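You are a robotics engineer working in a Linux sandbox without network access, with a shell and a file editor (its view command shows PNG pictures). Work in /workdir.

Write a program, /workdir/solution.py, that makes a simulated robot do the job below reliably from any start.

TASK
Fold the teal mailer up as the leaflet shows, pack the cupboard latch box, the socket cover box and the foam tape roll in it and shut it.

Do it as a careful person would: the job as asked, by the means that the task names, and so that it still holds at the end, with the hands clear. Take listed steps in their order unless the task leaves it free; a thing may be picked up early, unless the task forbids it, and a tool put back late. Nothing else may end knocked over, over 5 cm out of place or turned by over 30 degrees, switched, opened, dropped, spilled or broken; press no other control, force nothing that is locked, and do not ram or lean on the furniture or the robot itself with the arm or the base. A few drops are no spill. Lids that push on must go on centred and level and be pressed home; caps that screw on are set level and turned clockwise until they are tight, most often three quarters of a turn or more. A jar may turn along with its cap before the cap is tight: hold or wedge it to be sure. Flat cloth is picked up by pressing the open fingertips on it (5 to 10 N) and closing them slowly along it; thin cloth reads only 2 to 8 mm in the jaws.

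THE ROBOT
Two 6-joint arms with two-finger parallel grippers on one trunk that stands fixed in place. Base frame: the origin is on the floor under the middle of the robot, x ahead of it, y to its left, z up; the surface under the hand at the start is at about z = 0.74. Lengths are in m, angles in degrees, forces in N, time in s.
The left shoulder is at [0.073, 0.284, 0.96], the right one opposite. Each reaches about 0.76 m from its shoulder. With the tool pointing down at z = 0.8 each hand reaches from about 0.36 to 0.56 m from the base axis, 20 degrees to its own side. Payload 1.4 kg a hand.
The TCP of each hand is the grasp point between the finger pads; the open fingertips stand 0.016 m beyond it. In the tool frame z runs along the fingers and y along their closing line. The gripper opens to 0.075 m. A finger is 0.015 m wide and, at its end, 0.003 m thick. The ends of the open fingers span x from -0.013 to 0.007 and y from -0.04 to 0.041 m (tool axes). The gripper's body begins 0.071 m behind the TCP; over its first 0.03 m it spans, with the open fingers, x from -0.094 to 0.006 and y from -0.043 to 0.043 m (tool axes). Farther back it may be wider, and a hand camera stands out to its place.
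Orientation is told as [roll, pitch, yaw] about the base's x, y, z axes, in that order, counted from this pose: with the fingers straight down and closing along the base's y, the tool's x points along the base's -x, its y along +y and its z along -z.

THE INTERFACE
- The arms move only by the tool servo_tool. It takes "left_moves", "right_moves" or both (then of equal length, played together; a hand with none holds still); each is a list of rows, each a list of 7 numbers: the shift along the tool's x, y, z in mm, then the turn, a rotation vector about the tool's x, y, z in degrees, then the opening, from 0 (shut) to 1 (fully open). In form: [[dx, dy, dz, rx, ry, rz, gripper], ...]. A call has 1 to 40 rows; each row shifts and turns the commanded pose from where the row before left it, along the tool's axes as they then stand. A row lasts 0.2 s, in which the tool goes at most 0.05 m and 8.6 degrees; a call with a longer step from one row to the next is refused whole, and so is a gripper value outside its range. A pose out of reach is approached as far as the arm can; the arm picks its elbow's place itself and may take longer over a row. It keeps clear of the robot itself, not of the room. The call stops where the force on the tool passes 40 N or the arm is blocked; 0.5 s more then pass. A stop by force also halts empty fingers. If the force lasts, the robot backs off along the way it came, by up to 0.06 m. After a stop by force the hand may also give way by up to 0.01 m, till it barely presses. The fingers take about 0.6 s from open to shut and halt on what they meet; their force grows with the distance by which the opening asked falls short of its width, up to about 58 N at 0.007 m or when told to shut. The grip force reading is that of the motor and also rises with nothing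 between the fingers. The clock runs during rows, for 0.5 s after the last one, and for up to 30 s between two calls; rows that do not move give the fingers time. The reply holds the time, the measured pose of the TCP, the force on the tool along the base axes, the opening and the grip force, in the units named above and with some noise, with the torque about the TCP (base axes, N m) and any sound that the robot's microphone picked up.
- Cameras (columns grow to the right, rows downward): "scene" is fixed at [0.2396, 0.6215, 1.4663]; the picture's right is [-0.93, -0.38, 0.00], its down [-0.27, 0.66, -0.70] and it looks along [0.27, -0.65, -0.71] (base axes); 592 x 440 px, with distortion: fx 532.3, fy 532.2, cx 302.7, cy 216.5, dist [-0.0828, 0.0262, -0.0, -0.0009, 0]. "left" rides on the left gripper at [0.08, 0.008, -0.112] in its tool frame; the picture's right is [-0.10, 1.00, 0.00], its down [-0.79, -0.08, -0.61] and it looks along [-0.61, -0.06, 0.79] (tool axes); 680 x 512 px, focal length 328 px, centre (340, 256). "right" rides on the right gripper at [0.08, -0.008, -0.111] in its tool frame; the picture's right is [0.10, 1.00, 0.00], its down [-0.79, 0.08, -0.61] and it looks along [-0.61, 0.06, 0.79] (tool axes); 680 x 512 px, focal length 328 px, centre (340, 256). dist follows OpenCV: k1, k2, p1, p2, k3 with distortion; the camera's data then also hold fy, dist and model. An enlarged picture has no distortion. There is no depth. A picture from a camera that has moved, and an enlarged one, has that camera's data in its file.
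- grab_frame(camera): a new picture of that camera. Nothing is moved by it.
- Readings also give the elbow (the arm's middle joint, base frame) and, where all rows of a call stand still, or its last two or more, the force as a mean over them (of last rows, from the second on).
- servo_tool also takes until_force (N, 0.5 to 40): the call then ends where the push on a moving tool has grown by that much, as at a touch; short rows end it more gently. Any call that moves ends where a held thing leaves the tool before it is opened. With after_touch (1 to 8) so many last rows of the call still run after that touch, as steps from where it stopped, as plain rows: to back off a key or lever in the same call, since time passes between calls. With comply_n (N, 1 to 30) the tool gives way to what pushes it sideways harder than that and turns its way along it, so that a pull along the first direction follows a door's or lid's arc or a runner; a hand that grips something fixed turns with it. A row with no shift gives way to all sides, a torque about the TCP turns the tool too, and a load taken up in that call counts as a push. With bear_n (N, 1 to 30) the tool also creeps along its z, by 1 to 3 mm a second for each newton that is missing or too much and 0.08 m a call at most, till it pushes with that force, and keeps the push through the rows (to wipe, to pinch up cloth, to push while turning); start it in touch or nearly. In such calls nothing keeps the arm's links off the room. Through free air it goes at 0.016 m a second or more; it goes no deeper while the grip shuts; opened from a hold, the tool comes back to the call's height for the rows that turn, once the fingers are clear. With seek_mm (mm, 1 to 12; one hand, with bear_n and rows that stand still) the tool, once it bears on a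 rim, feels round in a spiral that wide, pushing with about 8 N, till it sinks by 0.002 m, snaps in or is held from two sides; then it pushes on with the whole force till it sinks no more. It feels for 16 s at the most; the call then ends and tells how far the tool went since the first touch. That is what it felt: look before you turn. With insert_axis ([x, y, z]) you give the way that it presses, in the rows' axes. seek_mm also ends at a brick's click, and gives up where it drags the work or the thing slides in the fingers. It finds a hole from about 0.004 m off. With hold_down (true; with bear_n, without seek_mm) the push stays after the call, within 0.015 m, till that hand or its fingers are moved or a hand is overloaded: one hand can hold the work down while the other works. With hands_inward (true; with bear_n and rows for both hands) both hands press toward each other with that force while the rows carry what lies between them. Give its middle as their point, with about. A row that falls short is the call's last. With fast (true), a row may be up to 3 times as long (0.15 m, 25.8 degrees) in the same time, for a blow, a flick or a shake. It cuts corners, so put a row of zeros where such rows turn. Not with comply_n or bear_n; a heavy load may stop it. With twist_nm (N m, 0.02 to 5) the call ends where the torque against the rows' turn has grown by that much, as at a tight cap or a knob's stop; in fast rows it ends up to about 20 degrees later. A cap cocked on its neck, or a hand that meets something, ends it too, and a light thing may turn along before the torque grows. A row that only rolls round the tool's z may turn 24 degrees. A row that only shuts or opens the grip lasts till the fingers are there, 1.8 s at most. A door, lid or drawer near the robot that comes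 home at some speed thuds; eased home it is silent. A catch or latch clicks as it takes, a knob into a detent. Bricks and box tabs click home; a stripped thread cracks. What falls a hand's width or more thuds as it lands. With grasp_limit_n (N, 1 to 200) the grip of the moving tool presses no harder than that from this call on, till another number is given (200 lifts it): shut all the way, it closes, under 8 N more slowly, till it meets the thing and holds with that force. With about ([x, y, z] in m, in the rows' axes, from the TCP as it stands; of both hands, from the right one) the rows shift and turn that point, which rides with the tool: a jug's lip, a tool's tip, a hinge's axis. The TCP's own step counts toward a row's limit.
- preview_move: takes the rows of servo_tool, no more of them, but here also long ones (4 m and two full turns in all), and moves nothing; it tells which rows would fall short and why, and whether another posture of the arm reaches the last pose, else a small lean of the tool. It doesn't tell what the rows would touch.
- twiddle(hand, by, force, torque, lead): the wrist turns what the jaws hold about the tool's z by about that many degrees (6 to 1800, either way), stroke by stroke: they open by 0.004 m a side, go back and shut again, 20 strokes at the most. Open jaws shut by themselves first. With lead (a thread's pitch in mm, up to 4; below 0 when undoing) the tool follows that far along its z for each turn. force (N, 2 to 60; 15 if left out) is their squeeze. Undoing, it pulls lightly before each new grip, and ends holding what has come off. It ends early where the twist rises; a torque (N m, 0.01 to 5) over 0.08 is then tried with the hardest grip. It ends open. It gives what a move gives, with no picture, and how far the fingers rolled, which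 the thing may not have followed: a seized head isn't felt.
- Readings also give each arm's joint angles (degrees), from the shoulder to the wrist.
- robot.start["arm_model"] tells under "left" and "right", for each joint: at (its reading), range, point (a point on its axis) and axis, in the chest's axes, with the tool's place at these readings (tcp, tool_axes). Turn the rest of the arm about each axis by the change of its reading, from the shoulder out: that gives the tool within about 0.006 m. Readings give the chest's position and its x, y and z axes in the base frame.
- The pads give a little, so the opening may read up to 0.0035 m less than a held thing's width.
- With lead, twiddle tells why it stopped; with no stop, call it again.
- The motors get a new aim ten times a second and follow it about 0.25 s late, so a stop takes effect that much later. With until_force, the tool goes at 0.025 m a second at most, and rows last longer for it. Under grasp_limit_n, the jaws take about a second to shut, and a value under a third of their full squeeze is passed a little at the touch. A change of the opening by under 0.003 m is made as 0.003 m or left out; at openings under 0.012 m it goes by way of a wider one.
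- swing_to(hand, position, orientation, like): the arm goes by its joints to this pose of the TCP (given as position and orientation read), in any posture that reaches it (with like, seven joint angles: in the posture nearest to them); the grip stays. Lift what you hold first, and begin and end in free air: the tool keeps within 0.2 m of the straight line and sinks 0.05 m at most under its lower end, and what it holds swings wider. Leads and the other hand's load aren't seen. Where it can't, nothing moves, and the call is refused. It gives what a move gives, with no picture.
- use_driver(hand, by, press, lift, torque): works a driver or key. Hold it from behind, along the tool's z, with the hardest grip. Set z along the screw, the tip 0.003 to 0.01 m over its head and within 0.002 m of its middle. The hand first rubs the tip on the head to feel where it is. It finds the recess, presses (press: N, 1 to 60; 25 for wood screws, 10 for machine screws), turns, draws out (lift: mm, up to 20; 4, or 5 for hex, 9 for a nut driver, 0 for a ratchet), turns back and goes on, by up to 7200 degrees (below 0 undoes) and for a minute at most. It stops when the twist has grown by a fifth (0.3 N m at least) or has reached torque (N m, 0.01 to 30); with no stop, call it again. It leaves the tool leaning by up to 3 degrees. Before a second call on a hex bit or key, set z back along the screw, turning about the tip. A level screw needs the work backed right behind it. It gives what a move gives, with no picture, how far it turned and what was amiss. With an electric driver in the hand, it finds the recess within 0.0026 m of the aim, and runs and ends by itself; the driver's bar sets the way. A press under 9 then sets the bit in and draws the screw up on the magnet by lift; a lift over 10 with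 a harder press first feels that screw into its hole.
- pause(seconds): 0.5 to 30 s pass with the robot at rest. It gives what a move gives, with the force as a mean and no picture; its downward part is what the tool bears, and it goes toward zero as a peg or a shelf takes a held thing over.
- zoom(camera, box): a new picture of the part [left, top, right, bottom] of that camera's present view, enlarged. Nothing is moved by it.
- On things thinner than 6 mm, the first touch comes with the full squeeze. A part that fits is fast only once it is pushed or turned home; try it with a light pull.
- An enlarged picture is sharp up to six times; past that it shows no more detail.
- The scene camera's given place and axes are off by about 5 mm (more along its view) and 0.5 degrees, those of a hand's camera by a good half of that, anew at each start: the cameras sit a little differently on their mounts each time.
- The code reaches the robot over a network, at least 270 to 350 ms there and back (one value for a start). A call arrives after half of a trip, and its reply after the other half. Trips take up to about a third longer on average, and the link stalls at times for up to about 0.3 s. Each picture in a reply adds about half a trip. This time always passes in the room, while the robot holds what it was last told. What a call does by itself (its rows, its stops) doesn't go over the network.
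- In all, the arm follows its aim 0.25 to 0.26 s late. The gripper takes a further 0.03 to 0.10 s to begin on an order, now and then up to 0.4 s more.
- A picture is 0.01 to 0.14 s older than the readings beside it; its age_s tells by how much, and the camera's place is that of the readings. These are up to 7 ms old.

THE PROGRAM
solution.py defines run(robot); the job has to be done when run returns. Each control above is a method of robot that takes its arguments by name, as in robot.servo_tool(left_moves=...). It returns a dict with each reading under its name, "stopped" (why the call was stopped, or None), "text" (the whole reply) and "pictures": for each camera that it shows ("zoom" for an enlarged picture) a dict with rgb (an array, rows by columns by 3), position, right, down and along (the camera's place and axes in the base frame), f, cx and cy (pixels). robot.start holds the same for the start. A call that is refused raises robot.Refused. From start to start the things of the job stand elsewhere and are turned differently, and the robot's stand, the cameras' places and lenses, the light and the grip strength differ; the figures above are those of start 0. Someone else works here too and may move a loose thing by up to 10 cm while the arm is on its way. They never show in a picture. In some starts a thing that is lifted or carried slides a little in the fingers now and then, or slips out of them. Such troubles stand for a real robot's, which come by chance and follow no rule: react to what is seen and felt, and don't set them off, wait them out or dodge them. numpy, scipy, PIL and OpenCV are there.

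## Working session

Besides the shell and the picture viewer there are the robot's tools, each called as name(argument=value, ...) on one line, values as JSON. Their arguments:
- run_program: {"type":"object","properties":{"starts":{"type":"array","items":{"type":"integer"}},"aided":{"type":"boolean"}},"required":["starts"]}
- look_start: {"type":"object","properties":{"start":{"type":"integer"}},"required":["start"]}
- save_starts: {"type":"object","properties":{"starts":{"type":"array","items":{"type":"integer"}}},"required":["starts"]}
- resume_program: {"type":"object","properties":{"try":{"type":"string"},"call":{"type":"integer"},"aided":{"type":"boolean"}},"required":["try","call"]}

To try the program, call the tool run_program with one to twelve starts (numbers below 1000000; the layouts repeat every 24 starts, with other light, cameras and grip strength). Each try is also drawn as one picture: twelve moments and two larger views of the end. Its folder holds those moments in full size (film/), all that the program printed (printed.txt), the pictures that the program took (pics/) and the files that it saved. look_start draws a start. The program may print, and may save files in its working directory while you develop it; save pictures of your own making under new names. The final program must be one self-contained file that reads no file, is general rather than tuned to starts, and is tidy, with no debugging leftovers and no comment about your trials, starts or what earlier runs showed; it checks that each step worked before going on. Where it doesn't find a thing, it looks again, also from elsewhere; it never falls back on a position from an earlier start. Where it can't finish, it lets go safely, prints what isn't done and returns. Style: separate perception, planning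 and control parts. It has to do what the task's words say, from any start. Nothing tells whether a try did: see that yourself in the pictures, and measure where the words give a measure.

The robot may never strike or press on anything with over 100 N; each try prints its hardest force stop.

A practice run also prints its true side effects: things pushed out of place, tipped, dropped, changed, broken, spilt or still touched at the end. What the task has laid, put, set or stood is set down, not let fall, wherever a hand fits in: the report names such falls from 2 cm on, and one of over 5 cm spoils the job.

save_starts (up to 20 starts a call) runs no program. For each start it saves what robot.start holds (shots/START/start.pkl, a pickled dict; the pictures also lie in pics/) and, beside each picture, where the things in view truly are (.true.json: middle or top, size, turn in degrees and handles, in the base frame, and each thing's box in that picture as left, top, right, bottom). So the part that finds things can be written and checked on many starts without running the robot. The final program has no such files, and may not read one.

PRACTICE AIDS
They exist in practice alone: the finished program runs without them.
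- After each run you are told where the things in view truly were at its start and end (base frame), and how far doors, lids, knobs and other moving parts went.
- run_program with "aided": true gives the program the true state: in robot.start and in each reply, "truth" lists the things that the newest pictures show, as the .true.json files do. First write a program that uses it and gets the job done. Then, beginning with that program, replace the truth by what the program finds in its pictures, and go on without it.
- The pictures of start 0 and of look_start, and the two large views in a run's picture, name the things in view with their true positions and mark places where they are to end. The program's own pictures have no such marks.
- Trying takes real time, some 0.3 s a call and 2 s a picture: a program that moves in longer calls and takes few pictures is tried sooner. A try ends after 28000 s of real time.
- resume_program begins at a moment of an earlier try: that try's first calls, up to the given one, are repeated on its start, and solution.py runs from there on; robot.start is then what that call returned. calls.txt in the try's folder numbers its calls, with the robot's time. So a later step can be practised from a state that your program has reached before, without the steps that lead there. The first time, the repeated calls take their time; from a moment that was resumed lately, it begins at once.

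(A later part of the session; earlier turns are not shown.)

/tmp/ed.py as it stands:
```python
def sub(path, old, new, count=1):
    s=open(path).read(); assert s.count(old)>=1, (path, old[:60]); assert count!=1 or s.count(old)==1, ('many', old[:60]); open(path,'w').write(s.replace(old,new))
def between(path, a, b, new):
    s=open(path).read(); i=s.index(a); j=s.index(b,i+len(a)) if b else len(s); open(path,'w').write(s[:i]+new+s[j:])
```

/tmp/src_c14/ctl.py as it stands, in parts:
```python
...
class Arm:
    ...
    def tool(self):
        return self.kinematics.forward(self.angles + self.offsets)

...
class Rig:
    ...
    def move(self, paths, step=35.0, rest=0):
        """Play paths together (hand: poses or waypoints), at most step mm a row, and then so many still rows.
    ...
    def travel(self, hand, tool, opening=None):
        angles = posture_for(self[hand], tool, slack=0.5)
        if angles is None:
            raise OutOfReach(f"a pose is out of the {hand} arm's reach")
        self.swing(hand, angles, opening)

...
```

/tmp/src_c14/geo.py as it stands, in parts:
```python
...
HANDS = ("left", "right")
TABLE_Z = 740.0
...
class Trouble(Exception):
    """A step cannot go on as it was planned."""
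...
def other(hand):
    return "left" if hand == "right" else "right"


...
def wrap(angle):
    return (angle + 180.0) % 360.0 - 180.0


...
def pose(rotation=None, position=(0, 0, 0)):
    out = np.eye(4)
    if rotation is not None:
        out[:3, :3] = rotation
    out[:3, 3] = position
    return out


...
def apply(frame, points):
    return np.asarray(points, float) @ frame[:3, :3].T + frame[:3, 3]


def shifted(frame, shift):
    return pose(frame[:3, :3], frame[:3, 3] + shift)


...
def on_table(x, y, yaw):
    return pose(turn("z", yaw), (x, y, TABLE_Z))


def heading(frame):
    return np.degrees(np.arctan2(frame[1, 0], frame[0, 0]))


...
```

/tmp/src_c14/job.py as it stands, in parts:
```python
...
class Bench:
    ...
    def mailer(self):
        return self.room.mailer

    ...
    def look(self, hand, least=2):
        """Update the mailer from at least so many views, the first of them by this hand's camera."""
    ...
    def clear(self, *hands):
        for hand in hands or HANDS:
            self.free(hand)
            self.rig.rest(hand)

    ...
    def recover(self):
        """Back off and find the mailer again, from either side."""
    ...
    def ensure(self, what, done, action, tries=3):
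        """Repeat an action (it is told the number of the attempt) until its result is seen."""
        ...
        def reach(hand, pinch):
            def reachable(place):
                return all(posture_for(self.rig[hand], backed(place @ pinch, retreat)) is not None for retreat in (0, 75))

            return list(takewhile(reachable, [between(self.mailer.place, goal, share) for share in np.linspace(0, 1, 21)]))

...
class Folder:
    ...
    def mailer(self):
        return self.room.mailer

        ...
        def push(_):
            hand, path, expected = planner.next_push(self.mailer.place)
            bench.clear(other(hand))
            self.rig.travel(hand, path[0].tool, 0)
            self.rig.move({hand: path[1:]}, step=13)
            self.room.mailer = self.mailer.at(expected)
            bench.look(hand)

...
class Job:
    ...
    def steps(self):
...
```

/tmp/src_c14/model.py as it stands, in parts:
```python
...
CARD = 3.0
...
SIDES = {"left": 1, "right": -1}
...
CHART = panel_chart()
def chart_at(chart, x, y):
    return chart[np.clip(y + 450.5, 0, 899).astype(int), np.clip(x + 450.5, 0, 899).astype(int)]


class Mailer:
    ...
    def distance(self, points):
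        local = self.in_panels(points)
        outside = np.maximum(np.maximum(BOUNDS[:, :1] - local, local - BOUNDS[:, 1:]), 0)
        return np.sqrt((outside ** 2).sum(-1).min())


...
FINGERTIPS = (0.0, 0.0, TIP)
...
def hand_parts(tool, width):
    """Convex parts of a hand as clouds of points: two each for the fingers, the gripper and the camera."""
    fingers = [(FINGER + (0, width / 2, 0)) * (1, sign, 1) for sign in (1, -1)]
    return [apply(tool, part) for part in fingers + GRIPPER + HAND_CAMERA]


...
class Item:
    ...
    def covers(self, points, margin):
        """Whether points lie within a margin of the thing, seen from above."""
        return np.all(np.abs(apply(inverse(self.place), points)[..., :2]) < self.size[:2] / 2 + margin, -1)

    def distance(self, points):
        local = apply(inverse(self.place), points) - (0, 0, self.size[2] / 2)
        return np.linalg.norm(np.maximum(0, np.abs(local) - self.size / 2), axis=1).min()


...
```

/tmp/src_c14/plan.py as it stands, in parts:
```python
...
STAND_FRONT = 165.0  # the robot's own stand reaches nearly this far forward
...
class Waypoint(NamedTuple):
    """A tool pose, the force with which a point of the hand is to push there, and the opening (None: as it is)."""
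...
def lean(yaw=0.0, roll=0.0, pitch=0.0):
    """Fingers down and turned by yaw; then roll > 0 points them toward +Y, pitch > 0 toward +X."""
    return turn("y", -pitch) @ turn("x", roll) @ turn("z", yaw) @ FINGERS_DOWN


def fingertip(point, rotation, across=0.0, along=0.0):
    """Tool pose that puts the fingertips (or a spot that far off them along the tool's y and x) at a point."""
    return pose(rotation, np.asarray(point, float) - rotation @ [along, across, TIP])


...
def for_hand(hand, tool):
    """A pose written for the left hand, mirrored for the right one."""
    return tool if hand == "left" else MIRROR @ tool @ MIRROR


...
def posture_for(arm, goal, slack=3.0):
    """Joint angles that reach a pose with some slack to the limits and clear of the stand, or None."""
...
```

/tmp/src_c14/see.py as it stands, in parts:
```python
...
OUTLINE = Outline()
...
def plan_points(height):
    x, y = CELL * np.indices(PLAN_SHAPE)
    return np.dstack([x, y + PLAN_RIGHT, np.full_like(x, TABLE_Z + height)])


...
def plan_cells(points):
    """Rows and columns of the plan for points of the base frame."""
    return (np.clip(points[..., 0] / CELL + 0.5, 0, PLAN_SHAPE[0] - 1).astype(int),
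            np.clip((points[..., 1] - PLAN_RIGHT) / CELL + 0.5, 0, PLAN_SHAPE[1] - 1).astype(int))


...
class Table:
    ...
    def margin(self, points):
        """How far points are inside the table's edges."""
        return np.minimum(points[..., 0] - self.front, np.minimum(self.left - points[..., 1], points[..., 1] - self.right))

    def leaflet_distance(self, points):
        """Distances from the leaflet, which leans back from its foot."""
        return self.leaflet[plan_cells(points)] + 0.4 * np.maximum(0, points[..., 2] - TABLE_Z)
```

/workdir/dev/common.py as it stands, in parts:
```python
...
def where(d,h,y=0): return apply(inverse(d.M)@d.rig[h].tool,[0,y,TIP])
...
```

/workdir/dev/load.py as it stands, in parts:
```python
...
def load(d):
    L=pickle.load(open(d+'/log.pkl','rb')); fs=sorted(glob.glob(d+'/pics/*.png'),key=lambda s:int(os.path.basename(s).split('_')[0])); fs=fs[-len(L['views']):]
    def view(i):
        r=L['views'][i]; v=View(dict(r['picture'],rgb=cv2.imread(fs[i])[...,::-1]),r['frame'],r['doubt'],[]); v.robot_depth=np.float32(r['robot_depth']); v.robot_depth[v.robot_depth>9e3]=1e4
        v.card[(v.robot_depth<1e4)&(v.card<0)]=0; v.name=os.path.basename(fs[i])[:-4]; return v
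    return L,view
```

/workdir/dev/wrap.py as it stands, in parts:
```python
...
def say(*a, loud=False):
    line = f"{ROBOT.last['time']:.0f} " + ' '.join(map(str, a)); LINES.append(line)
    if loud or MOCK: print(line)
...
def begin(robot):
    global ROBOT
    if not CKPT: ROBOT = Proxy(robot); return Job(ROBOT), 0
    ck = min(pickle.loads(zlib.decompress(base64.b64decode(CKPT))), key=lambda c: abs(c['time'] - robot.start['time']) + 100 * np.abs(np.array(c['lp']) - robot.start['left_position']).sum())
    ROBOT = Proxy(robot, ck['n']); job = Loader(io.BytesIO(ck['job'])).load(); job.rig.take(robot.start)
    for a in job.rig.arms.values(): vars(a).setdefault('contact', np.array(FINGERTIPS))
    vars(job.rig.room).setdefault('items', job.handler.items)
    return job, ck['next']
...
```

```bash
cd /workdir; cat dev/build.py; cat dev/e1.py 2>/dev/null || cat e1.py; ls *.py dev/*.py; grep -n "HOLDS" -A14 src/moves.py | head -40
```

```text
"""python3 dev/build.py exp.py [RUNPREFIX:k ...]"""
import sys,glob,pickle,base64,py_compile,os,zlib
ck=''
if len(sys.argv)>2:
    cks=[]
    for spec in sys.argv[2:]:
        run,k=spec.split(':')
        for f in sorted(glob.glob(f'runs/{run}/ck_{k}.pkl') or glob.glob(f'runs/{run}*/ck_{k}.pkl')):
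            c=pickle.load(open(f,'rb')); cks.append(c); print(f.split('/')[1],'call',c['n'])
    ck=base64.b64encode(zlib.compress(pickle.dumps(cks))).decode()
src=''.join(open(f'src/{n}.py').read() for n in ('geo','model','see','plan','moves','push','ctl','job') if os.path.exists(f'src/{n}.py'))
if sys.argv[1]!='final': src+=f'CKPT={ck!r}\n'+open('dev/wrap.py').read()+open('dev/'+sys.argv[1]).read()
open('solution.py','w').write(src); py_compile.compile('solution.py',doraise=True)
_play = Bench.play
def play(self, paths, *a, **k):
    h = list(paths)[0]
    _play(self, paths, *a, **k)
    if MOCK: return
    label = f'n{ROBOT.n} w={self.rig[h].width:.1f}/{self.rig[h].opening:.0f} P={np.linalg.norm(self.rig[h].push):.0f} tip={apply(inverse(self.mailer.place) @ self.rig[h].tool, FINGERTIPS).round()}'
    if STEP in (9, 10) and paths[h][-1].contact == PALM_EDGE:
        if self.rig.clicks < 2: peek(h, label, [f'{h} {p}' for p in ('outer', 'top', 'inner', 'front ear', 'back ear')] + ['front', 'back'])
Bench.play = play
def run(robot):
    steps(robot)
dev/build.py
dev/c.py
dev/cal.py
dev/calfit.py
dev/common.py
dev/dbg.py
dev/e1.py
dev/e2.py
dev/e3.py
dev/exp1.py
dev/exp2.py
dev/exp3.py
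dev/exp4.py
dev/harness.py
dev/lib0.py
dev/lib1.py
dev/load.py
dev/m.py
dev/mkcal.py
dev/mock.py
dev/model0.py
dev/ortho.py
dev/p.py
dev/palm.py
dev/parts.py
dev/pnp.py
dev/pushdata.py
dev/pushsim.py
dev/reach.py
dev/reach2.py
dev/sights.py
dev/strb.py
dev/survey.py
dev/survey2.py
dev/t.py
dev/t2.py
dev/t3.py
dev/t4.py
dev/t5.py
dev/t6.py
dev/t7.py
dev/t8.py
dev/t9.py
dev/v.py
dev/wrap.py
solution.py
47:HOLDS = {"from the lid's side": base_hold((12, 25), lean(-90, -15, -28), 24),
48-         "from the front": base_hold((-18, -15), lean(90, 10, 20), 20),
49-         "inside": base_hold((7, 38), turn("x", -8) @ lean(0, 0, 31), 26),
50-         "on the side wall": top_hold()}
51-
52-
53-def lift_front(aside):
54-    """The front wall's edge rides up on a finger pad that is pressed against it: way in, lift, way out."""
55-    pad, under = Stroke(FRONT, aside, 14, 40), Stroke(FRONT, aside, 35, 40)
56-    return ([pad.at(138, 60), pad.at(138, 10)],
57-            [pad.at(137, 0, 0, 5), pad.at(126, 0, 0, 5), pad.at(124, 0, 8, 5), pad.at(121, 0, 16, 5), pad.at(121, 0, 16)]
58-            + [pad.arc(HALF_X, 67, angle, min(5, 0.27 * angle) + 1.5, 16) for angle in (10, 18, 26, 36)],
59-            [pad.at(113, 36), pad.at(140, 30), under.at(142, 15)])
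60-
61-
```

```bash
cd /workdir; cat > dev/e4.py <<'E'
def run(robot):
    global STEP, JOB
    job, first = begin(robot); JOB = job; STEP = 3; bench, rig = job.bench, job.rig
    try:
        bench.clear(); bench.look('left', least=3)
        for force, opening, pitch, way in ((5, 0, 0, -1), (10, 0, 0, 1), (10, 0, 0, -1), (6, 60, 0, 1), (12, 60, 0, -1), (6, 0, 25, 1), (6, 0, -20, -1), (16, 0, 0, 1), (16, 0, 0, -1)):
            m = bench.mailer; before = m.values[:3].copy(); hand = 'right'
            p = apply(m.place, (30, -85, CARD)); rot = lean(0, 0, pitch)
            def at(dx, h=0, f=0): return Waypoint(fingertip(p + (dx, 0, h), rot), (0, 0, -f), opening)
            try:
                rig.travel(hand, at(0, 45).tool, opening)
                rig.move({hand: [at(0, 8), at(0), at(0, 0, force)]}, step=13)
                a = apply(rig[hand].tool, FINGERTIPS)
                rig.move({hand: [at(60 * way, 0, force)]}, step=8, rest=2)
                b = apply(rig[hand].tool, FINGERTIPS)
                t = rig[hand].tool; rig.move({hand: [t, shifted(t, (0, 0, 45))]}, step=13)
                rig.room.mailer = m.at(shifted(m.place, (b - a) * (.6, .6, 0))); bench.look(hand)
                say('drag', force, opening, pitch, way, 'finger', (b - a).round(), 'card under it', (apply(bench.mailer.place, (30, -85, CARD)) - p).round(), 'yaw', round(bench.mailer['yaw'] - before[2], 1), loud=True)
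            except Trouble: bench.recover()
    except Exception: say(traceback.format_exc()[-600:], loud=True)
E
python3 dev/build.py e4.py 070_start28:3
```

```text
070_start28 call 162
```

resume_program(try="070_start28", call=162, aided=true)

```text
start 28: the program ran to its end; ended at 354 s after 102 calls; force stops 0; side effects: none; picture: runs/074_start28/film.png
truly, at the start (base frame, m): teal mailer middle [0.487, 0.087, 0.741], turned -151.0 degrees; cupboard latch box middle [0.403, 0.36, 0.749], turned -57.0 degrees; teal mailer inside top [0.489, 0.083, 0.743], turned -151.0 degrees; socket cover box middle [0.292, -0.254, 0.748], turned 103.0 degrees; foam tape roll middle [0.516, -0.43, 0.748], turned -46.0 degrees; teal mailer right front ear middle [0.344, 0.111, 0.741], turned to -0.0 degrees (shut 90.0, open 0.0); teal mailer front wall middle [0.444, 0.166, 0.741], turned to 0.0 degrees (shut 90.0, open 0.0); teal mailer right inner wall middle [0.303, -0.013, 0.741], turned to 0.0 degrees (shut 90.0, open 0.0); teal mailer right wall top middle [0.338, 0.006, 0.741], turned to 0.0 degrees (shut 90.0, open 0.0); teal mailer right back ear middle [0.43, -0.046, 0.741], turned to 0.0 degrees (shut 90.0, open 0.0); teal mailer right outer wall middle [0.373, 0.025, 0.741], turned to -0.0 degrees (shut 90.0, open 0.0); teal mailer right lid wing middle [0.477, -0.122, 0.741], turned to 0.0 degrees (shut 90.0, open 0.0); teal mailer left front ear middle [0.544, 0.22, 0.741], turned to -0.0 degrees (shut 90.0, open 0.0); teal mailer back wall middle [0.53, 0.007, 0.741], turned to -0.0 degrees (shut 90.0, open 0.0); teal mailer left outer wall middle [0.601, 0.149, 0.741], turned to -0.0 degrees (shut 90.0, open 0.0); teal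 mailer lid middle [0.573, -0.071, 0.741], turned to -0.0 degrees (shut 90.0, open 0.0)
truly, at the end (base frame, m): teal mailer middle [0.481, 0.098, 0.742], turned -154.0 degrees; cupboard latch box middle [0.39, 0.487, 0.749], turned -179.0 degrees; teal mailer inside top [0.482, 0.094, 0.743], turned -154.0 degrees; socket cover box middle [0.509, -0.457, 0.748], turned 2.0 degrees; foam tape roll middle [0.388, -0.488, 0.748], turned -47.0 degrees; teal mailer right outer wall middle [0.364, 0.041, 0.742], turned to 0.0 degrees (shut 90.0, open 0.0); teal mailer right back ear middle [0.417, -0.032, 0.742], turned to 0.1 degrees (shut 90.0, open 0.0); teal mailer right wall top middle [0.328, 0.023, 0.742], turned to 0.0 degrees (shut 90.0, open 0.0); teal mailer right inner wall middle [0.293, 0.006, 0.742], turned to 0.0 degrees (shut 90.0, open 0.0); teal mailer back wall middle [0.52, 0.016, 0.742], turned to 0.0 degrees (shut 90.0, open 0.0); teal mailer right front ear middle [0.339, 0.128, 0.742], turned to 0.1 degrees (shut 90.0, open 0.0); teal mailer front wall middle [0.441, 0.179, 0.742], turned to 0.1 degrees (shut 90.0, open 0.0); teal mailer right lid wing middle [0.461, -0.111, 0.742], turned to 0.1 degrees (shut 90.0, open 0.0); teal mailer lid middle [0.559, -0.064, 0.742], turned to -0.0 degrees (shut 90.0, open 0.0); teal mailer left back ear middle [0.622, 0.068, 0.742], turned to 0.2 degrees (shut 90.0, open 0.0); teal mailer left outer wall middle [0.598, 0.155, 0.742], turned to -0.0 degrees (shut 90.0, open 0.0)
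truly, parts that move: teal mailer right front ear turns from 90 (shut) to 0 (open) degrees: -0 at the start, -0 to 0.1 on the way, 0.1 at the end; teal mailer front wall turns from 90 (shut) to 0 (open) degrees: 0 at the start, 0 to 0.1 on the way, 0.1 at the end; teal mailer right inner wall turns from 90 (shut) to 0 (open) degrees: 0 at the start, 0 to 0 on the way, 0 at the end; teal mailer right wall top turns from 90 (shut) to 0 (open) degrees: 0 at the start, 0 to 0 on the way, 0 at the end; teal mailer right back ear turns from 90 (shut) to 0 (open) degrees: 0 at the start, 0 to 0.1 on the way, 0.1 at the end; teal mailer right outer wall turns from 90 (shut) to 0 (open) degrees: -0 at the start, -0 to 0.1 on the way, 0 at the end; teal mailer right lid wing turns from 90 (shut) to 0 (open) degrees: 0 at the start, 0 to 0.1 on the way, 0.1 at the end; teal mailer left front ear turns from 90 (shut) to 0 (open) degrees: -0 at the start, -0 to -0 on the way, -0 at the end
245 drag 5 0 0 -1 finger [-41.   3.   1.] card under it [-29.   3.   0.] yaw -1.4
273 drag 10 0 0 -1 finger [-26.   5.   1.] card under it [-19.   4.   0.] yaw -0.6
285 drag 6 60 0 1 finger [46.  4. -0.] card under it [32.  3.  0.] yaw -0.8
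299 drag 12 60 0 -1 finger [-23.  -1.   1.] card under it [-13.   3.   0.] yaw -0.1
311 drag 6 0 25 1 finger [30.  1. -2.] card under it [24.  1.  0.] yaw 0.3
353 drag 16 0 0 -1 finger [-6.  1.  1.] card under it [1. 0. 0.] yaw -0.1
```

```bash
cd /workdir; cp src/push.py /tmp/push_edges.py; cat > src/push.py <<'E'


# ======================================================================= planning: dragging the flat blank
# Points of the table's plane are complex numbers here.

FRICTION_CENTRE, FRICTION_RADIUS = 42.0, 157.0
DRAG_PRESS, DRAG_PULL = 6.0, 3.5
FROM_BLANK = cv2.distanceTransform(np.uint8(CHART < 0), cv2.DIST_L2, 3)
RIM = OUTLINE.points[OUTLINE.hinge == 0][::5] @ (1, 1j)


def spin(vectors, angle):
    return vectors * np.exp(1j * np.radians(angle))


def spatial(points, height=TABLE_Z):
    return np.stack(np.broadcast_arrays(np.real(points), np.imag(points), height), -1)


def drag_menu():
    """Drags by a fingertip on top of the blank: its point, and the pole and angle of the turn that follows."""
    spots = [-90, 40, 180, 265] + [x + 1j * y * sign for x, y in ((-88, 105), (0, 205), (180, 110)) for sign in (1, -1)]
    menu = []
    for point, force in product(spots, spin(1, np.arange(0, 360, 22.5))):
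        rate = (np.conj(point - FRICTION_CENTRE) * force).imag / FRICTION_RADIUS ** 2 + 1e-7
        pole = FRICTION_CENTRE + 1j * force / rate
        menu += [(point, pole, np.degrees(np.sign(rate) * length / abs(point - pole))) for length in (35, 70, 120, 190)]
    point, pole, angle = np.array(menu).T
    return point, pole, angle.real


DRAG_POINT, DRAG_POLE, DRAG_ANGLE = drag_menu()


def off_sideways(centres, yaws, table):
    """Under 1 where the blank lies with its lid to one side so that the hands can raise its front wall."""
    side, nearest = np.sign(wrap(yaws)), max(370, table.front + 65)
    return np.max([np.abs(wrap(yaws) * side - 88) / 14, np.abs(centres.imag * side + 20) / 65,
                   np.abs(2 * centres.real - nearest - 450) / (450 - nearest)], 0)


class DragPlanner:
    """The cheapest series of drags that lays the blank sideways, by value iteration over its places."""

    ORIGIN, STEP, SHAPE = np.array([250, -260, -180]), np.array([20, 20, 7.5]), (17, 27, 48)

    def __init__(self, arms, table, items):
        self.arms, self.table, self.items, self.visited = arms, table, items, []
        x, y, yaws = (self.ORIGIN + self.STEP * np.indices(self.SHAPE).reshape(3, -1).T).T
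        centres = x + 1j * y
        self.open_ground = (self.table.margin(plan_points(0)) > 20) & (plan_points(0)[..., 0] > STAND_FRONT + 68)
        for item in items:
            self.open_ground &= ~item.covers(plan_points(0), 38)
        self.risks = self.risk(centres, yaws, np.vstack([apply(item.place, item.hull) for item in items])[:, :2] @ (1, 1j))
        starts, ends, prices = [], [], []
        for first in range(0, len(yaws), 1000):
            rows, _, price, centre, yaw = self.outcomes(centres[first:first + 1000], yaws[first:first + 1000])
            starts.append(rows + first)
            ends.append(self.cell(centre, yaw))
            prices.append(price)
        starts, ends, prices = map(np.concatenate, (starts, ends, prices))
        movable, firsts = np.unique(starts, return_index=True)
        arrived = (off_sideways(centres, yaws, table) < 0.8) & (self.risks < 1)
        self.values = np.where(arrived, 0, 30.0)
        for _ in range(10):
            values = np.full(len(yaws), 30.0)
            values[movable] = np.minimum(30, np.minimum.reduceat(prices + self.values[ends], firsts))
            self.values = gaussian_filter(np.where(arrived, 0, values).reshape(self.SHAPE), (0.45, 0.45, 0.7),
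                                          mode=("nearest", "nearest", "wrap")).ravel()

    def risk(self, centres, yaws, obstacles):
        """The price, in drags, of lying near the things, the leaflet or the table's edge."""
        local = spin(obstacles - centres[:, None], -yaws[:, None])
        things = chart_at(FROM_BLANK, local.real, local.imag).min(1)
        leaflet = self.table.leaflet_distance(spatial(centres[:, None] + spin(RIM, yaws[:, None]))).min(1)
        weight = (centres + spin(FRICTION_CENTRE, yaws)).real
        return (np.maximum(0, 40 - things) ** 2 / 200 + np.maximum(0, 40 - leaflet) ** 2 / 120
                + np.maximum(0, max(self.table.front + 65, 300) - weight) ** 2 / 150 + np.maximum(0, 310 - centres.real) ** 2 / 800)

    def coordinates(self, centres, yaws):
        return (np.stack([centres.real, centres.imag, wrap(yaws)], -1) - self.ORIGIN) / self.STEP

    def cell(self, centres, yaws):
        indices = np.round(self.coordinates(centres, yaws)).astype(int).T
        return np.ravel_multi_index(indices, self.SHAPE, mode=("clip", "clip", "wrap"))

    def within_reach(self, hand, fingers):
        out = np.abs(fingers - self.arms[hand].kinematics.points[0, :2] @ (1, 1j))
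        return (np.abs(out - 360) < 120) & self.open_ground[plan_cells(spatial(fingers))] & (fingers.imag * SIDES[hand] > -130)

    def outcomes(self, centres, yaws):
        """The possible drags from these places: which place, which drag, its price, and the place that it leads to."""
        near = [self.within_reach(hand, centres[:, None] + spin(DRAG_POINT, yaws[:, None])) for hand in HANDS]
        rows, drags = np.nonzero(near[0] | near[1])
        point, pole, angle = DRAG_POINT[drags], DRAG_POLE[drags], DRAG_ANGLE[drags]
        poles = centres[rows] + spin(pole, yaws[rows])
        usable, price = [reach[rows, drags] for reach in near], 1 + np.abs((point - pole) * angle) / 20000
        for share in (1 / 3, 2 / 3, 1):
            yaw = yaws[rows] + share * angle
            centre, finger = poles - spin(pole, yaw), poles + spin(point - pole, yaw)
            usable = [so_far & self.within_reach(hand, finger) for hand, so_far in zip(HANDS, usable)]
            price = price + self.risks[self.cell(centre, yaw)] / 2
        price += np.maximum(0, np.maximum(np.abs(centre.imag) - 240, np.abs(centre.real - 410) - 150)) / 4
        keep = usable[0] | usable[1]
        return rows[keep], drags[keep], price[keep], centre[keep], yaw[keep]

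    def path(self, hand, place, drag):
        """Waypoints in the base frame for one drag, from over its start to over its end; None if out of reach."""
        point, pole, angle = DRAG_POINT[drag], DRAG_POLE[drag], DRAG_ANGLE[drag]
        levers = spin(point - pole, heading(place) + np.linspace(0, angle, 7))
        track = apply(place, spatial(pole, CARD)) + spatial(levers, 0)
        pushes = spatial(DRAG_PULL * np.sign(angle) * 1j * levers / np.abs(levers), -DRAG_PRESS)
        for yaw, pitch in product((-30, 0, -60, 30, -90), (10, 0, 25, -10)):
            rotation = for_hand(hand, pose(lean(yaw, 0, pitch)))[:3, :3]
            tools = [fingertip(spot, rotation) for spot in track]
            above = [shifted(tools[0], (0, 0, 45)), shifted(tools[0], (0, 0, 8)), shifted(tools[-1], (0, 0, 45))]
            swept = np.vstack([part for tool in tools for part in hand_parts(tool, 0)])
            if (swept[:, 0].min() > STAND_FRONT + 8 and all(item.distance(swept) > 18 for item in self.items)
                    and all(posture_for(self.arms[hand], tool, 8) is not None for tool in tools[::3] + above[::2])):
                dragging = [Waypoint(tools[0], (0, 0, -DRAG_PRESS)), *map(Waypoint, tools, pushes), Waypoint(tools[-1], (0, 0, -DRAG_PRESS))]
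                return [*above[:2], tools[0], *dragging, tools[-1], above[2]]
        return None

    def next_drag(self, place):
        """Hand, waypoints and the blank's expected place; a drag costs more the oftener the blank has been near there."""
        centre, yaw = place[:2, 3] @ (1, 1j), heading(place)
        _, drags, price, centres, yaws = self.outcomes(np.array([centre]), np.array([yaw]))
        price += 0.8 * sum(np.exp(-np.abs((centres - spot) / 35) ** 2 - (wrap(yaws - angle) / 8) ** 2) for spot, angle in self.visited)
        self.visited.append((centre, yaw))
        values = np.pad(self.values.reshape(self.SHAPE), ((0, 0), (0, 0), (0, 1)), mode="wrap")
        for choice in np.argsort(price + map_coordinates(values, self.coordinates(centres, yaws).T, order=1, mode="nearest")):
            finger = centre + spin(DRAG_POINT[drags[choice]], yaw)
            for hand in sorted(HANDS, key=lambda hand: -SIDES[hand] * finger.imag):
                path = self.within_reach(hand, finger) and self.path(hand, place, drags[choice])
                if path:
                    return hand, path, on_table(centres[choice].real, centres[choice].imag, yaws[choice])
        raise Trouble("no part of the blank is within reach")
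E
cat > /tmp/e.py <<'E'
exec(open('/tmp/ed.py').read())
between('src/job.py','        bench, planner = self.bench, PushPlanner','    def edge_height','''        bench, planner = self.bench, DragPlanner(self.rig.arms, self.room.table, self.room.items)

        def arrived():
            return off_sideways(self.mailer["x"] + 1j * self.mailer["y"], self.mailer["yaw"], self.room.table) < 1

        def drag(_):
            hand, path, expected = planner.next_drag(self.mailer.place)
            bench.clear(other(hand))
            self.rig.travel(hand, path[0], 0)
            self.rig.move({hand: path[1:]}, step=13)
            self.room.mailer = self.mailer.at(expected)
            bench.look(hand)

        bench.clear()
        bench.look("left", least=3)
        bench.ensure("turn the blank", arrived, drag, tries=20)

''')
E
python3 /tmp/e.py
cat > dev/dragsim.py <<'E'
import sys,io; exec(open('/workdir/dev/load.py').read()); exec(open('/workdir/src/job.py').read())
class Ld(pickle.Unpickler):
    def persistent_load(s,k): return None if k=='ROBOT' else globals().get(k) or type(k,(),{})
rng=np.random.default_rng(0); tot=[]
for d in sys.argv[1:]:
    job=Ld(io.BytesIO(pickle.load(open(f'/workdir/runs/{d}/ck_3.pkl','rb'))['job'])).load(); room=job.rig.room
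    t0=time.process_time(); pl=DragPlanner(job.rig.arms,room.table,job.handler.items); out=[]; t1=time.process_time()-t0
    for rep in range(int(os.environ.get('N',3))):
        pl.visited=[]; place=room.mailer.place
        for n in range(21):
            if off_sideways(place[0,3]+1j*place[1,3],heading(place),room.table)<1: break
            hand,path,exp=pl.next_drag(place); L=sum(np.linalg.norm(a.tool[:3,3]-b.tool[:3,3]) for a,b in zip(path[4:10],path[5:11]))
            s=max(0,1-rng.uniform(0,20)/L); p=between(place,exp,s); place=on_table(*(p[:2,3]+rng.normal(0,.05*L*s,2)),heading(p)+rng.normal(0,.025*L*s))
            if os.environ.get('V'): print('  ',hand[0],apply(path[2],FINGERTIPS)[:2].round(),apply(path[-2],FINGERTIPS)[:2].round(),np.r_[exp[:2,3],heading(exp)].round(),np.r_[place[:2,3],heading(place)].round())
        out.append(n)
    tot+=out; print(d,room.mailer.values[:3].round(),'front',round(room.table.front),out,f'{t1:.0f}s',flush=True)
print('mean',np.mean(tot),'max',max(tot))
E
V=1 N=1 python3 dev/dragsim.py 070_start28 070_start36 069_start8 070_start38 070_start41
```

```text
   r [ 478. -123.] [ 297. -173.] [401.  10. -88.] [406.  21. -86.]
070_start28 [488.  87. -61.] front 232 [1] 7s
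   r [ 470. -118.] [ 402. -102.] [ 362. -108.    9.] [ 379. -108.   10.]
   r [ 417. -310.] [ 512. -238.] [413. -59.  29.] [403. -67.  27.]
   r [ 373. -200.] [ 488. -168.] [473. -32.  46.] [462. -43.  42.]
   r [ 395. -103.] [ 415. -170.] [470. -98.  53.] [467. -84.  51.]
   l [494. 126.] [376. 145.] [424. -60.  72.] [433. -64.  73.]
   l [511. 189.] [451. 223.] [424. -40.  84.] [425. -47.  81.]
070_start36 [ 431. -124.    9.] front 332 [6] 5s
   r [256. -40.] [407.  71.] [457.  -4. -57.] [450. -18. -55.]
   r [ 463. -229.] [ 291. -153.] [400.  28. -90.] [406.  29. -87.]
069_start8 [339. -76. -23.] front 232 [2] 7s
   l [334.  42.] [450.  71.] [333. -97. -35.] [328. -98. -29.]
   r [249. -54.] [384.  76.] [425.  -4. -63.] [432.   2. -58.]
   r [ 436. -209.] [ 324. -168.] [398.  29. -79.] [399.  35. -72.]
   r [ 479. -217.] [ 418. -252.] [390.  11. -84.] [395.  13. -86.]
070_start38 [ 277. -155.  -16.] front 184 [4] 8s
   r [ 369. -206.] [ 351. -176.] [ 453.    9. -150.] [ 454.   -3. -148.]
   r [302. -99.] [287. -31.] [ 456.   30. -160.] [ 458.   22. -159.]
   r [289. -41.] [279.  -8.] [ 453.   37. -166.] [ 453.   36. -165.]
   r [279. -12.] [264.  20.] [ 442.   48. -171.] [ 443.   49. -169.]
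   l [267.  14.] [245.  41.] [ 424.   59. -174.] [ 425.   57. -173.]
   l [385.  52.] [358.  73.] [ 397.   78. -173.] [ 404.   75. -173.]
   l [364.  71.] [336.  93.] [ 376.   97. -173.] [ 392.   85. -173.]
   l [481.  97.] [458. 124.] [ 371.  104. -167.] [ 376.   98. -169.]
   l [465. 114.] [441. 139.] [ 354.  115. -164.] [ 364.  108. -166.]
   l [451. 131.] [433. 161.] [ 349.  129. -159.] [ 358.  118. -162.]
   l [444. 146.] [431. 178.] [ 349.  141. -156.] [ 353.  128. -159.]
   l [437. 161.] [423. 193.] [ 343.  151. -153.] [ 348.  138. -156.]
   l [430. 174.] [422. 209.] [ 344.  164. -150.] [ 347.  152. -154.]
   l [427. 192.] [418. 226.] [ 342.  177. -147.] [ 342.  170. -149.]
   l [418. 217.] [416. 252.] [ 344.  198. -143.] [ 344.  188. -145.]
   l [417. 239.] [413. 274.] [ 344.  215. -140.] [ 344.  204. -142.]
   l [416. 259.] [409. 293.] [ 344.  232. -137.] [ 345.  219. -139.]
   l [413. 278.] [388. 303.] [ 327.  237. -133.] [ 337.  227. -137.]
   l [282.  24.] [352.  25.] [ 361.  236. -124.] [ 353.  230. -127.]
   l [245.  86.] [278.  74.] [ 370.  228. -121.] [ 363.  228. -123.]
   l [267.  76.] [300.  66.] [ 380.  227. -116.] [ 378.  227. -117.]
070_start41 [ 455.  -13. -145.] front 188 [20] 7s
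mean 6.6 max 20
```

```bash
cd /workdir; cat > /tmp/t9.py <<'E'
import sys; sys.argv=['x']
exec(open('/workdir/dev/dragsim.py').read().split('rng=')[0])
job=Ld(io.BytesIO(pickle.load(open(f'/workdir/runs/070_start41/ck_3.pkl','rb'))['job'])).load(); room=job.rig.room
pl=DragPlanner(job.rig.arms,room.table,job.handler.items)
V=pl.values.reshape(pl.SHAPE); R=pl.risks.reshape(pl.SHAPE)
print([i.place[:2,3] for i in job.handler.items]); print(V.min(),R.min())
for yaw in (-145,-120,-90,90):
    k=int(round((yaw+180)/7.5)); print(yaw); print(R[2:13:2,5:22:2,k]); print(V[2:13:2,5:22:2,k])
E
python3 /tmp/t9.py
```

```text
[array([383.5, 494. ]), array([ 263., -490.]), array([ 386. , -489.5])]
29.999999999999993 0.0
-145
[[13.  13.  13.  13.  13.  13.  13.  13.  13. ]
 [ 0.1  0.1  0.1  0.1  0.1  0.1  0.1  0.1  0.1]
 [ 0.   0.   0.   0.   0.   0.   0.   0.   0. ]
 [ 0.   0.   0.   0.   0.   0.   0.   0.   0. ]
 [ 0.   0.   0.   0.   0.3  2.   5.1  5.3  5.1]
 [ 0.   0.8  3.6  8.7 13.3 13.3 13.3 13.3 13.3]]
[[30. 30. 30. 30. 30. 30. 30. 30. 30.]
 [30. 30. 30. 30. 30. 30. 30. 30. 30.]
 [30. 30. 30. 30. 30. 30. 30. 30. 30.]
 [30. 30. 30. 30. 30. 30. 30. 30. 30.]
 [30. 30. 30. 30. 30. 30. 30. 30. 30.]
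 [30. 30. 30. 30. 30. 30. 30. 30. 30.]]
-120
[[ 8.8  6.9  6.9  6.9  6.9  6.9  6.9  6.9  6.9]
 [ 2.4  0.   0.   0.   0.   0.   0.   0.   0. ]
 [ 1.1  0.   0.   0.   0.   0.   0.   0.1  0.3]
 [ 2.3  0.   0.   0.   0.8  3.8  8.7 13.3 13.3]
 [ 2.3  2.4  5.3 10.9 13.3 13.3 13.3 13.3 13.3]
 [16.  13.3 13.3 13.3 13.3 13.3 13.3 13.3 13.3]]
[[30. 30. 30. 30. 30. 30. 30. 30. 30.]
 [30. 30. 30. 30. 30. 30. 30. 30. 30.]
 [30. 30. 30. 30. 30. 30. 30. 30. 30.]
 [30. 30. 30. 30. 30. 30. 30. 30. 30.]
 [30. 30. 30. 30. 30. 30. 30. 30. 30.]
 [30. 30. 30. 30. 30. 30. 30. 30. 30.]]
-90
[[ 6.7  1.2  1.2  1.2  1.2  1.2  1.2  1.2  1.2]
 [ 5.9  0.   0.   0.   0.   0.   0.   0.   0. ]
 [ 5.9  0.   0.   0.1  1.6  2.4  2.   1.1  0. ]
 [ 6.6  3.6  8.7 13.3 13.3 13.3 13.3 13.3  1.7]
 [19.2 13.3 13.3 13.3 13.3 13.3 13.3 13.3 13.3]
 [14.6 13.3 13.3 13.3 13.3 13.3 13.3 13.3 13.3]]
[[30. 30. 30. 30. 30. 30. 30. 30. 30.]
 [30. 30. 30. 30. 30. 30. 30. 30. 30.]
 [30. 30. 30. 30. 30. 30. 30. 30. 30.]
 [30. 30. 30. 30. 30. 30. 30. 30. 30.]
 [30. 30. 30. 30. 30. 30. 30. 30. 30.]
 [30. 30. 30. 30. 30. 30. 30. 30. 30.]]
90
[[ 1.2  1.2  1.2  1.2  1.2  1.2  1.2  1.2  5.2]
 [ 0.   0.   0.   0.   0.   0.   0.   0.   4.1]
 [ 0.   0.   0.   0.   1.5  2.4  2.4  0.9  4.1]
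 [ 0.5  3.1  7.9 13.3 13.3 13.3 13.3 13.3  4.7]
 [13.3 13.3 13.3 13.3 13.3 13.3 13.3 13.3 15. ]
 [13.3 13.3 13.3 13.3 13.3 13.3 13.3 13.3 17.4]]
[[30. 30. 30. 30. 30. 30. 30. 30. 30.]
 [30. 30. 30. 30. 30. 30. 30. 30. 30.]
 [30. 30. 30. 30. 30. 30. 30. 30. 30.]
 [30. 30. 30. 30. 30. 30. 30. 30. 30.]
 [30. 30. 30. 30. 30. 30. 30. 30. 30.]
 [30. 30. 30. 30. 30. 30. 30. 30. 30.]]
```

```bash
cd /workdir; cat > /tmp/e.py <<'E'
exec(open('/tmp/ed.py').read())
sub('src/push.py','np.array([250, -260, -180])','np.array([240, -260, -180])')
between('src/push.py','        arrived = (off_sideways','    def risk(','''        self.values = last = np.where(off_sideways(centres, yaws, table) < 0.8, self.risks, 60)
        for _ in range(12):
            values = last.copy()
            values[movable] = np.minimum(last[movable], np.minimum.reduceat(prices + self.values[ends], firsts))
            self.values = gaussian_filter(values.reshape(self.SHAPE), (0.45, 0.45, 0.7), mode=("nearest", "nearest", "wrap")).ravel()

''')
E
python3 /tmp/e.py; (python3 dev/dragsim.py $(cut -d' ' -f1-12 /tmp/layouts.txt) > /tmp/a.txt &  python3 dev/dragsim.py $(cut -d' ' -f13-24 /tmp/layouts.txt) > /tmp/b.txt; wait); cat /tmp/a.txt /tmp/b.txt
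```

```text
069_start0 [ 330. -143.    6.] front 184 [3, 3, 3] 8s
070_start25 [ 466.   78. -151.] front 284 [2, 2, 2] 6s
070_start26 [506.  10. 118.] front 332 [2, 2, 2] 5s
069_start3 [ 456.  -52. -161.] front 232 [3, 3, 3] 7s
070_start28 [488.  87. -61.] front 232 [1, 1, 1] 6s
069_start5 [454.  38. -36.] front 280 [3, 2, 2] 6s
070_start30 [367. -44.  -7.] front 232 [2, 3, 3] 5s
069_start7 [ 428. -134.  -61.] front 176 [1, 1, 1] 6s
069_start8 [339. -76. -23.] front 232 [2, 3, 2] 5s
070_start33 [437. -69.   1.] front 232 [3, 4, 3] 6s
070_start34 [379. -51.   4.] front 232 [3, 3, 4] 5s
069_start11 [ 332. -100.   -4.] front 236 [3, 3, 3] 5s
mean 2.4166666666666665 max 4
070_start36 [ 431. -124.    9.] front 332 [6, 6, 5] 5s
069_start13 [293. -92.  22.] front 184 [3, 3, 3] 7s
070_start38 [ 277. -155.  -16.] front 184 [3, 3, 3] 7s
069_start15 [385.  78.  -0.] front 232 [3, 5, 3] 6s
069_start16 [390.  66. -16.] front 180 [3, 3, 4] 6s
070_start41 [ 455.  -13. -145.] front 188 [5, 10, 7] 7s
070_start42 [ 444. -110.   53.] front 280 [2, 2, 2] 6s
069_start19 [368. -62.   1.] front 232 [3, 4, 3] 7s
070_start44 [ 362. -197.   21.] front 232 [3, 3, 3] 7s
069_start21 [361. -29.  -2.] front 184 [3, 3, 3] 5s
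070_start46 [427. -55.  43.] front 184 [2, 1, 2] 6s
069_start23 [398. -19.   2.] front 184 [3, 3, 3] 7s
mean 3.5 max 10
```

```bash
cd /workdir; cat > dev/e5.py <<'E'
def run(robot):
    steps(robot, last=3)
E
python3 dev/build.py e1.py; time python3 dev/mock.py -q 4 17 2>&1 | tail -12 | cut -c1-400; python3 dev/build.py e5.py
```

```text
start 4
   865.6 DONE
   5r:item=6
start 17
   886.7 DONE
   2r:stand=-16 11r:stand=0
real	0m28.979s
user	0m28.425s
sys	0m0.736s
```

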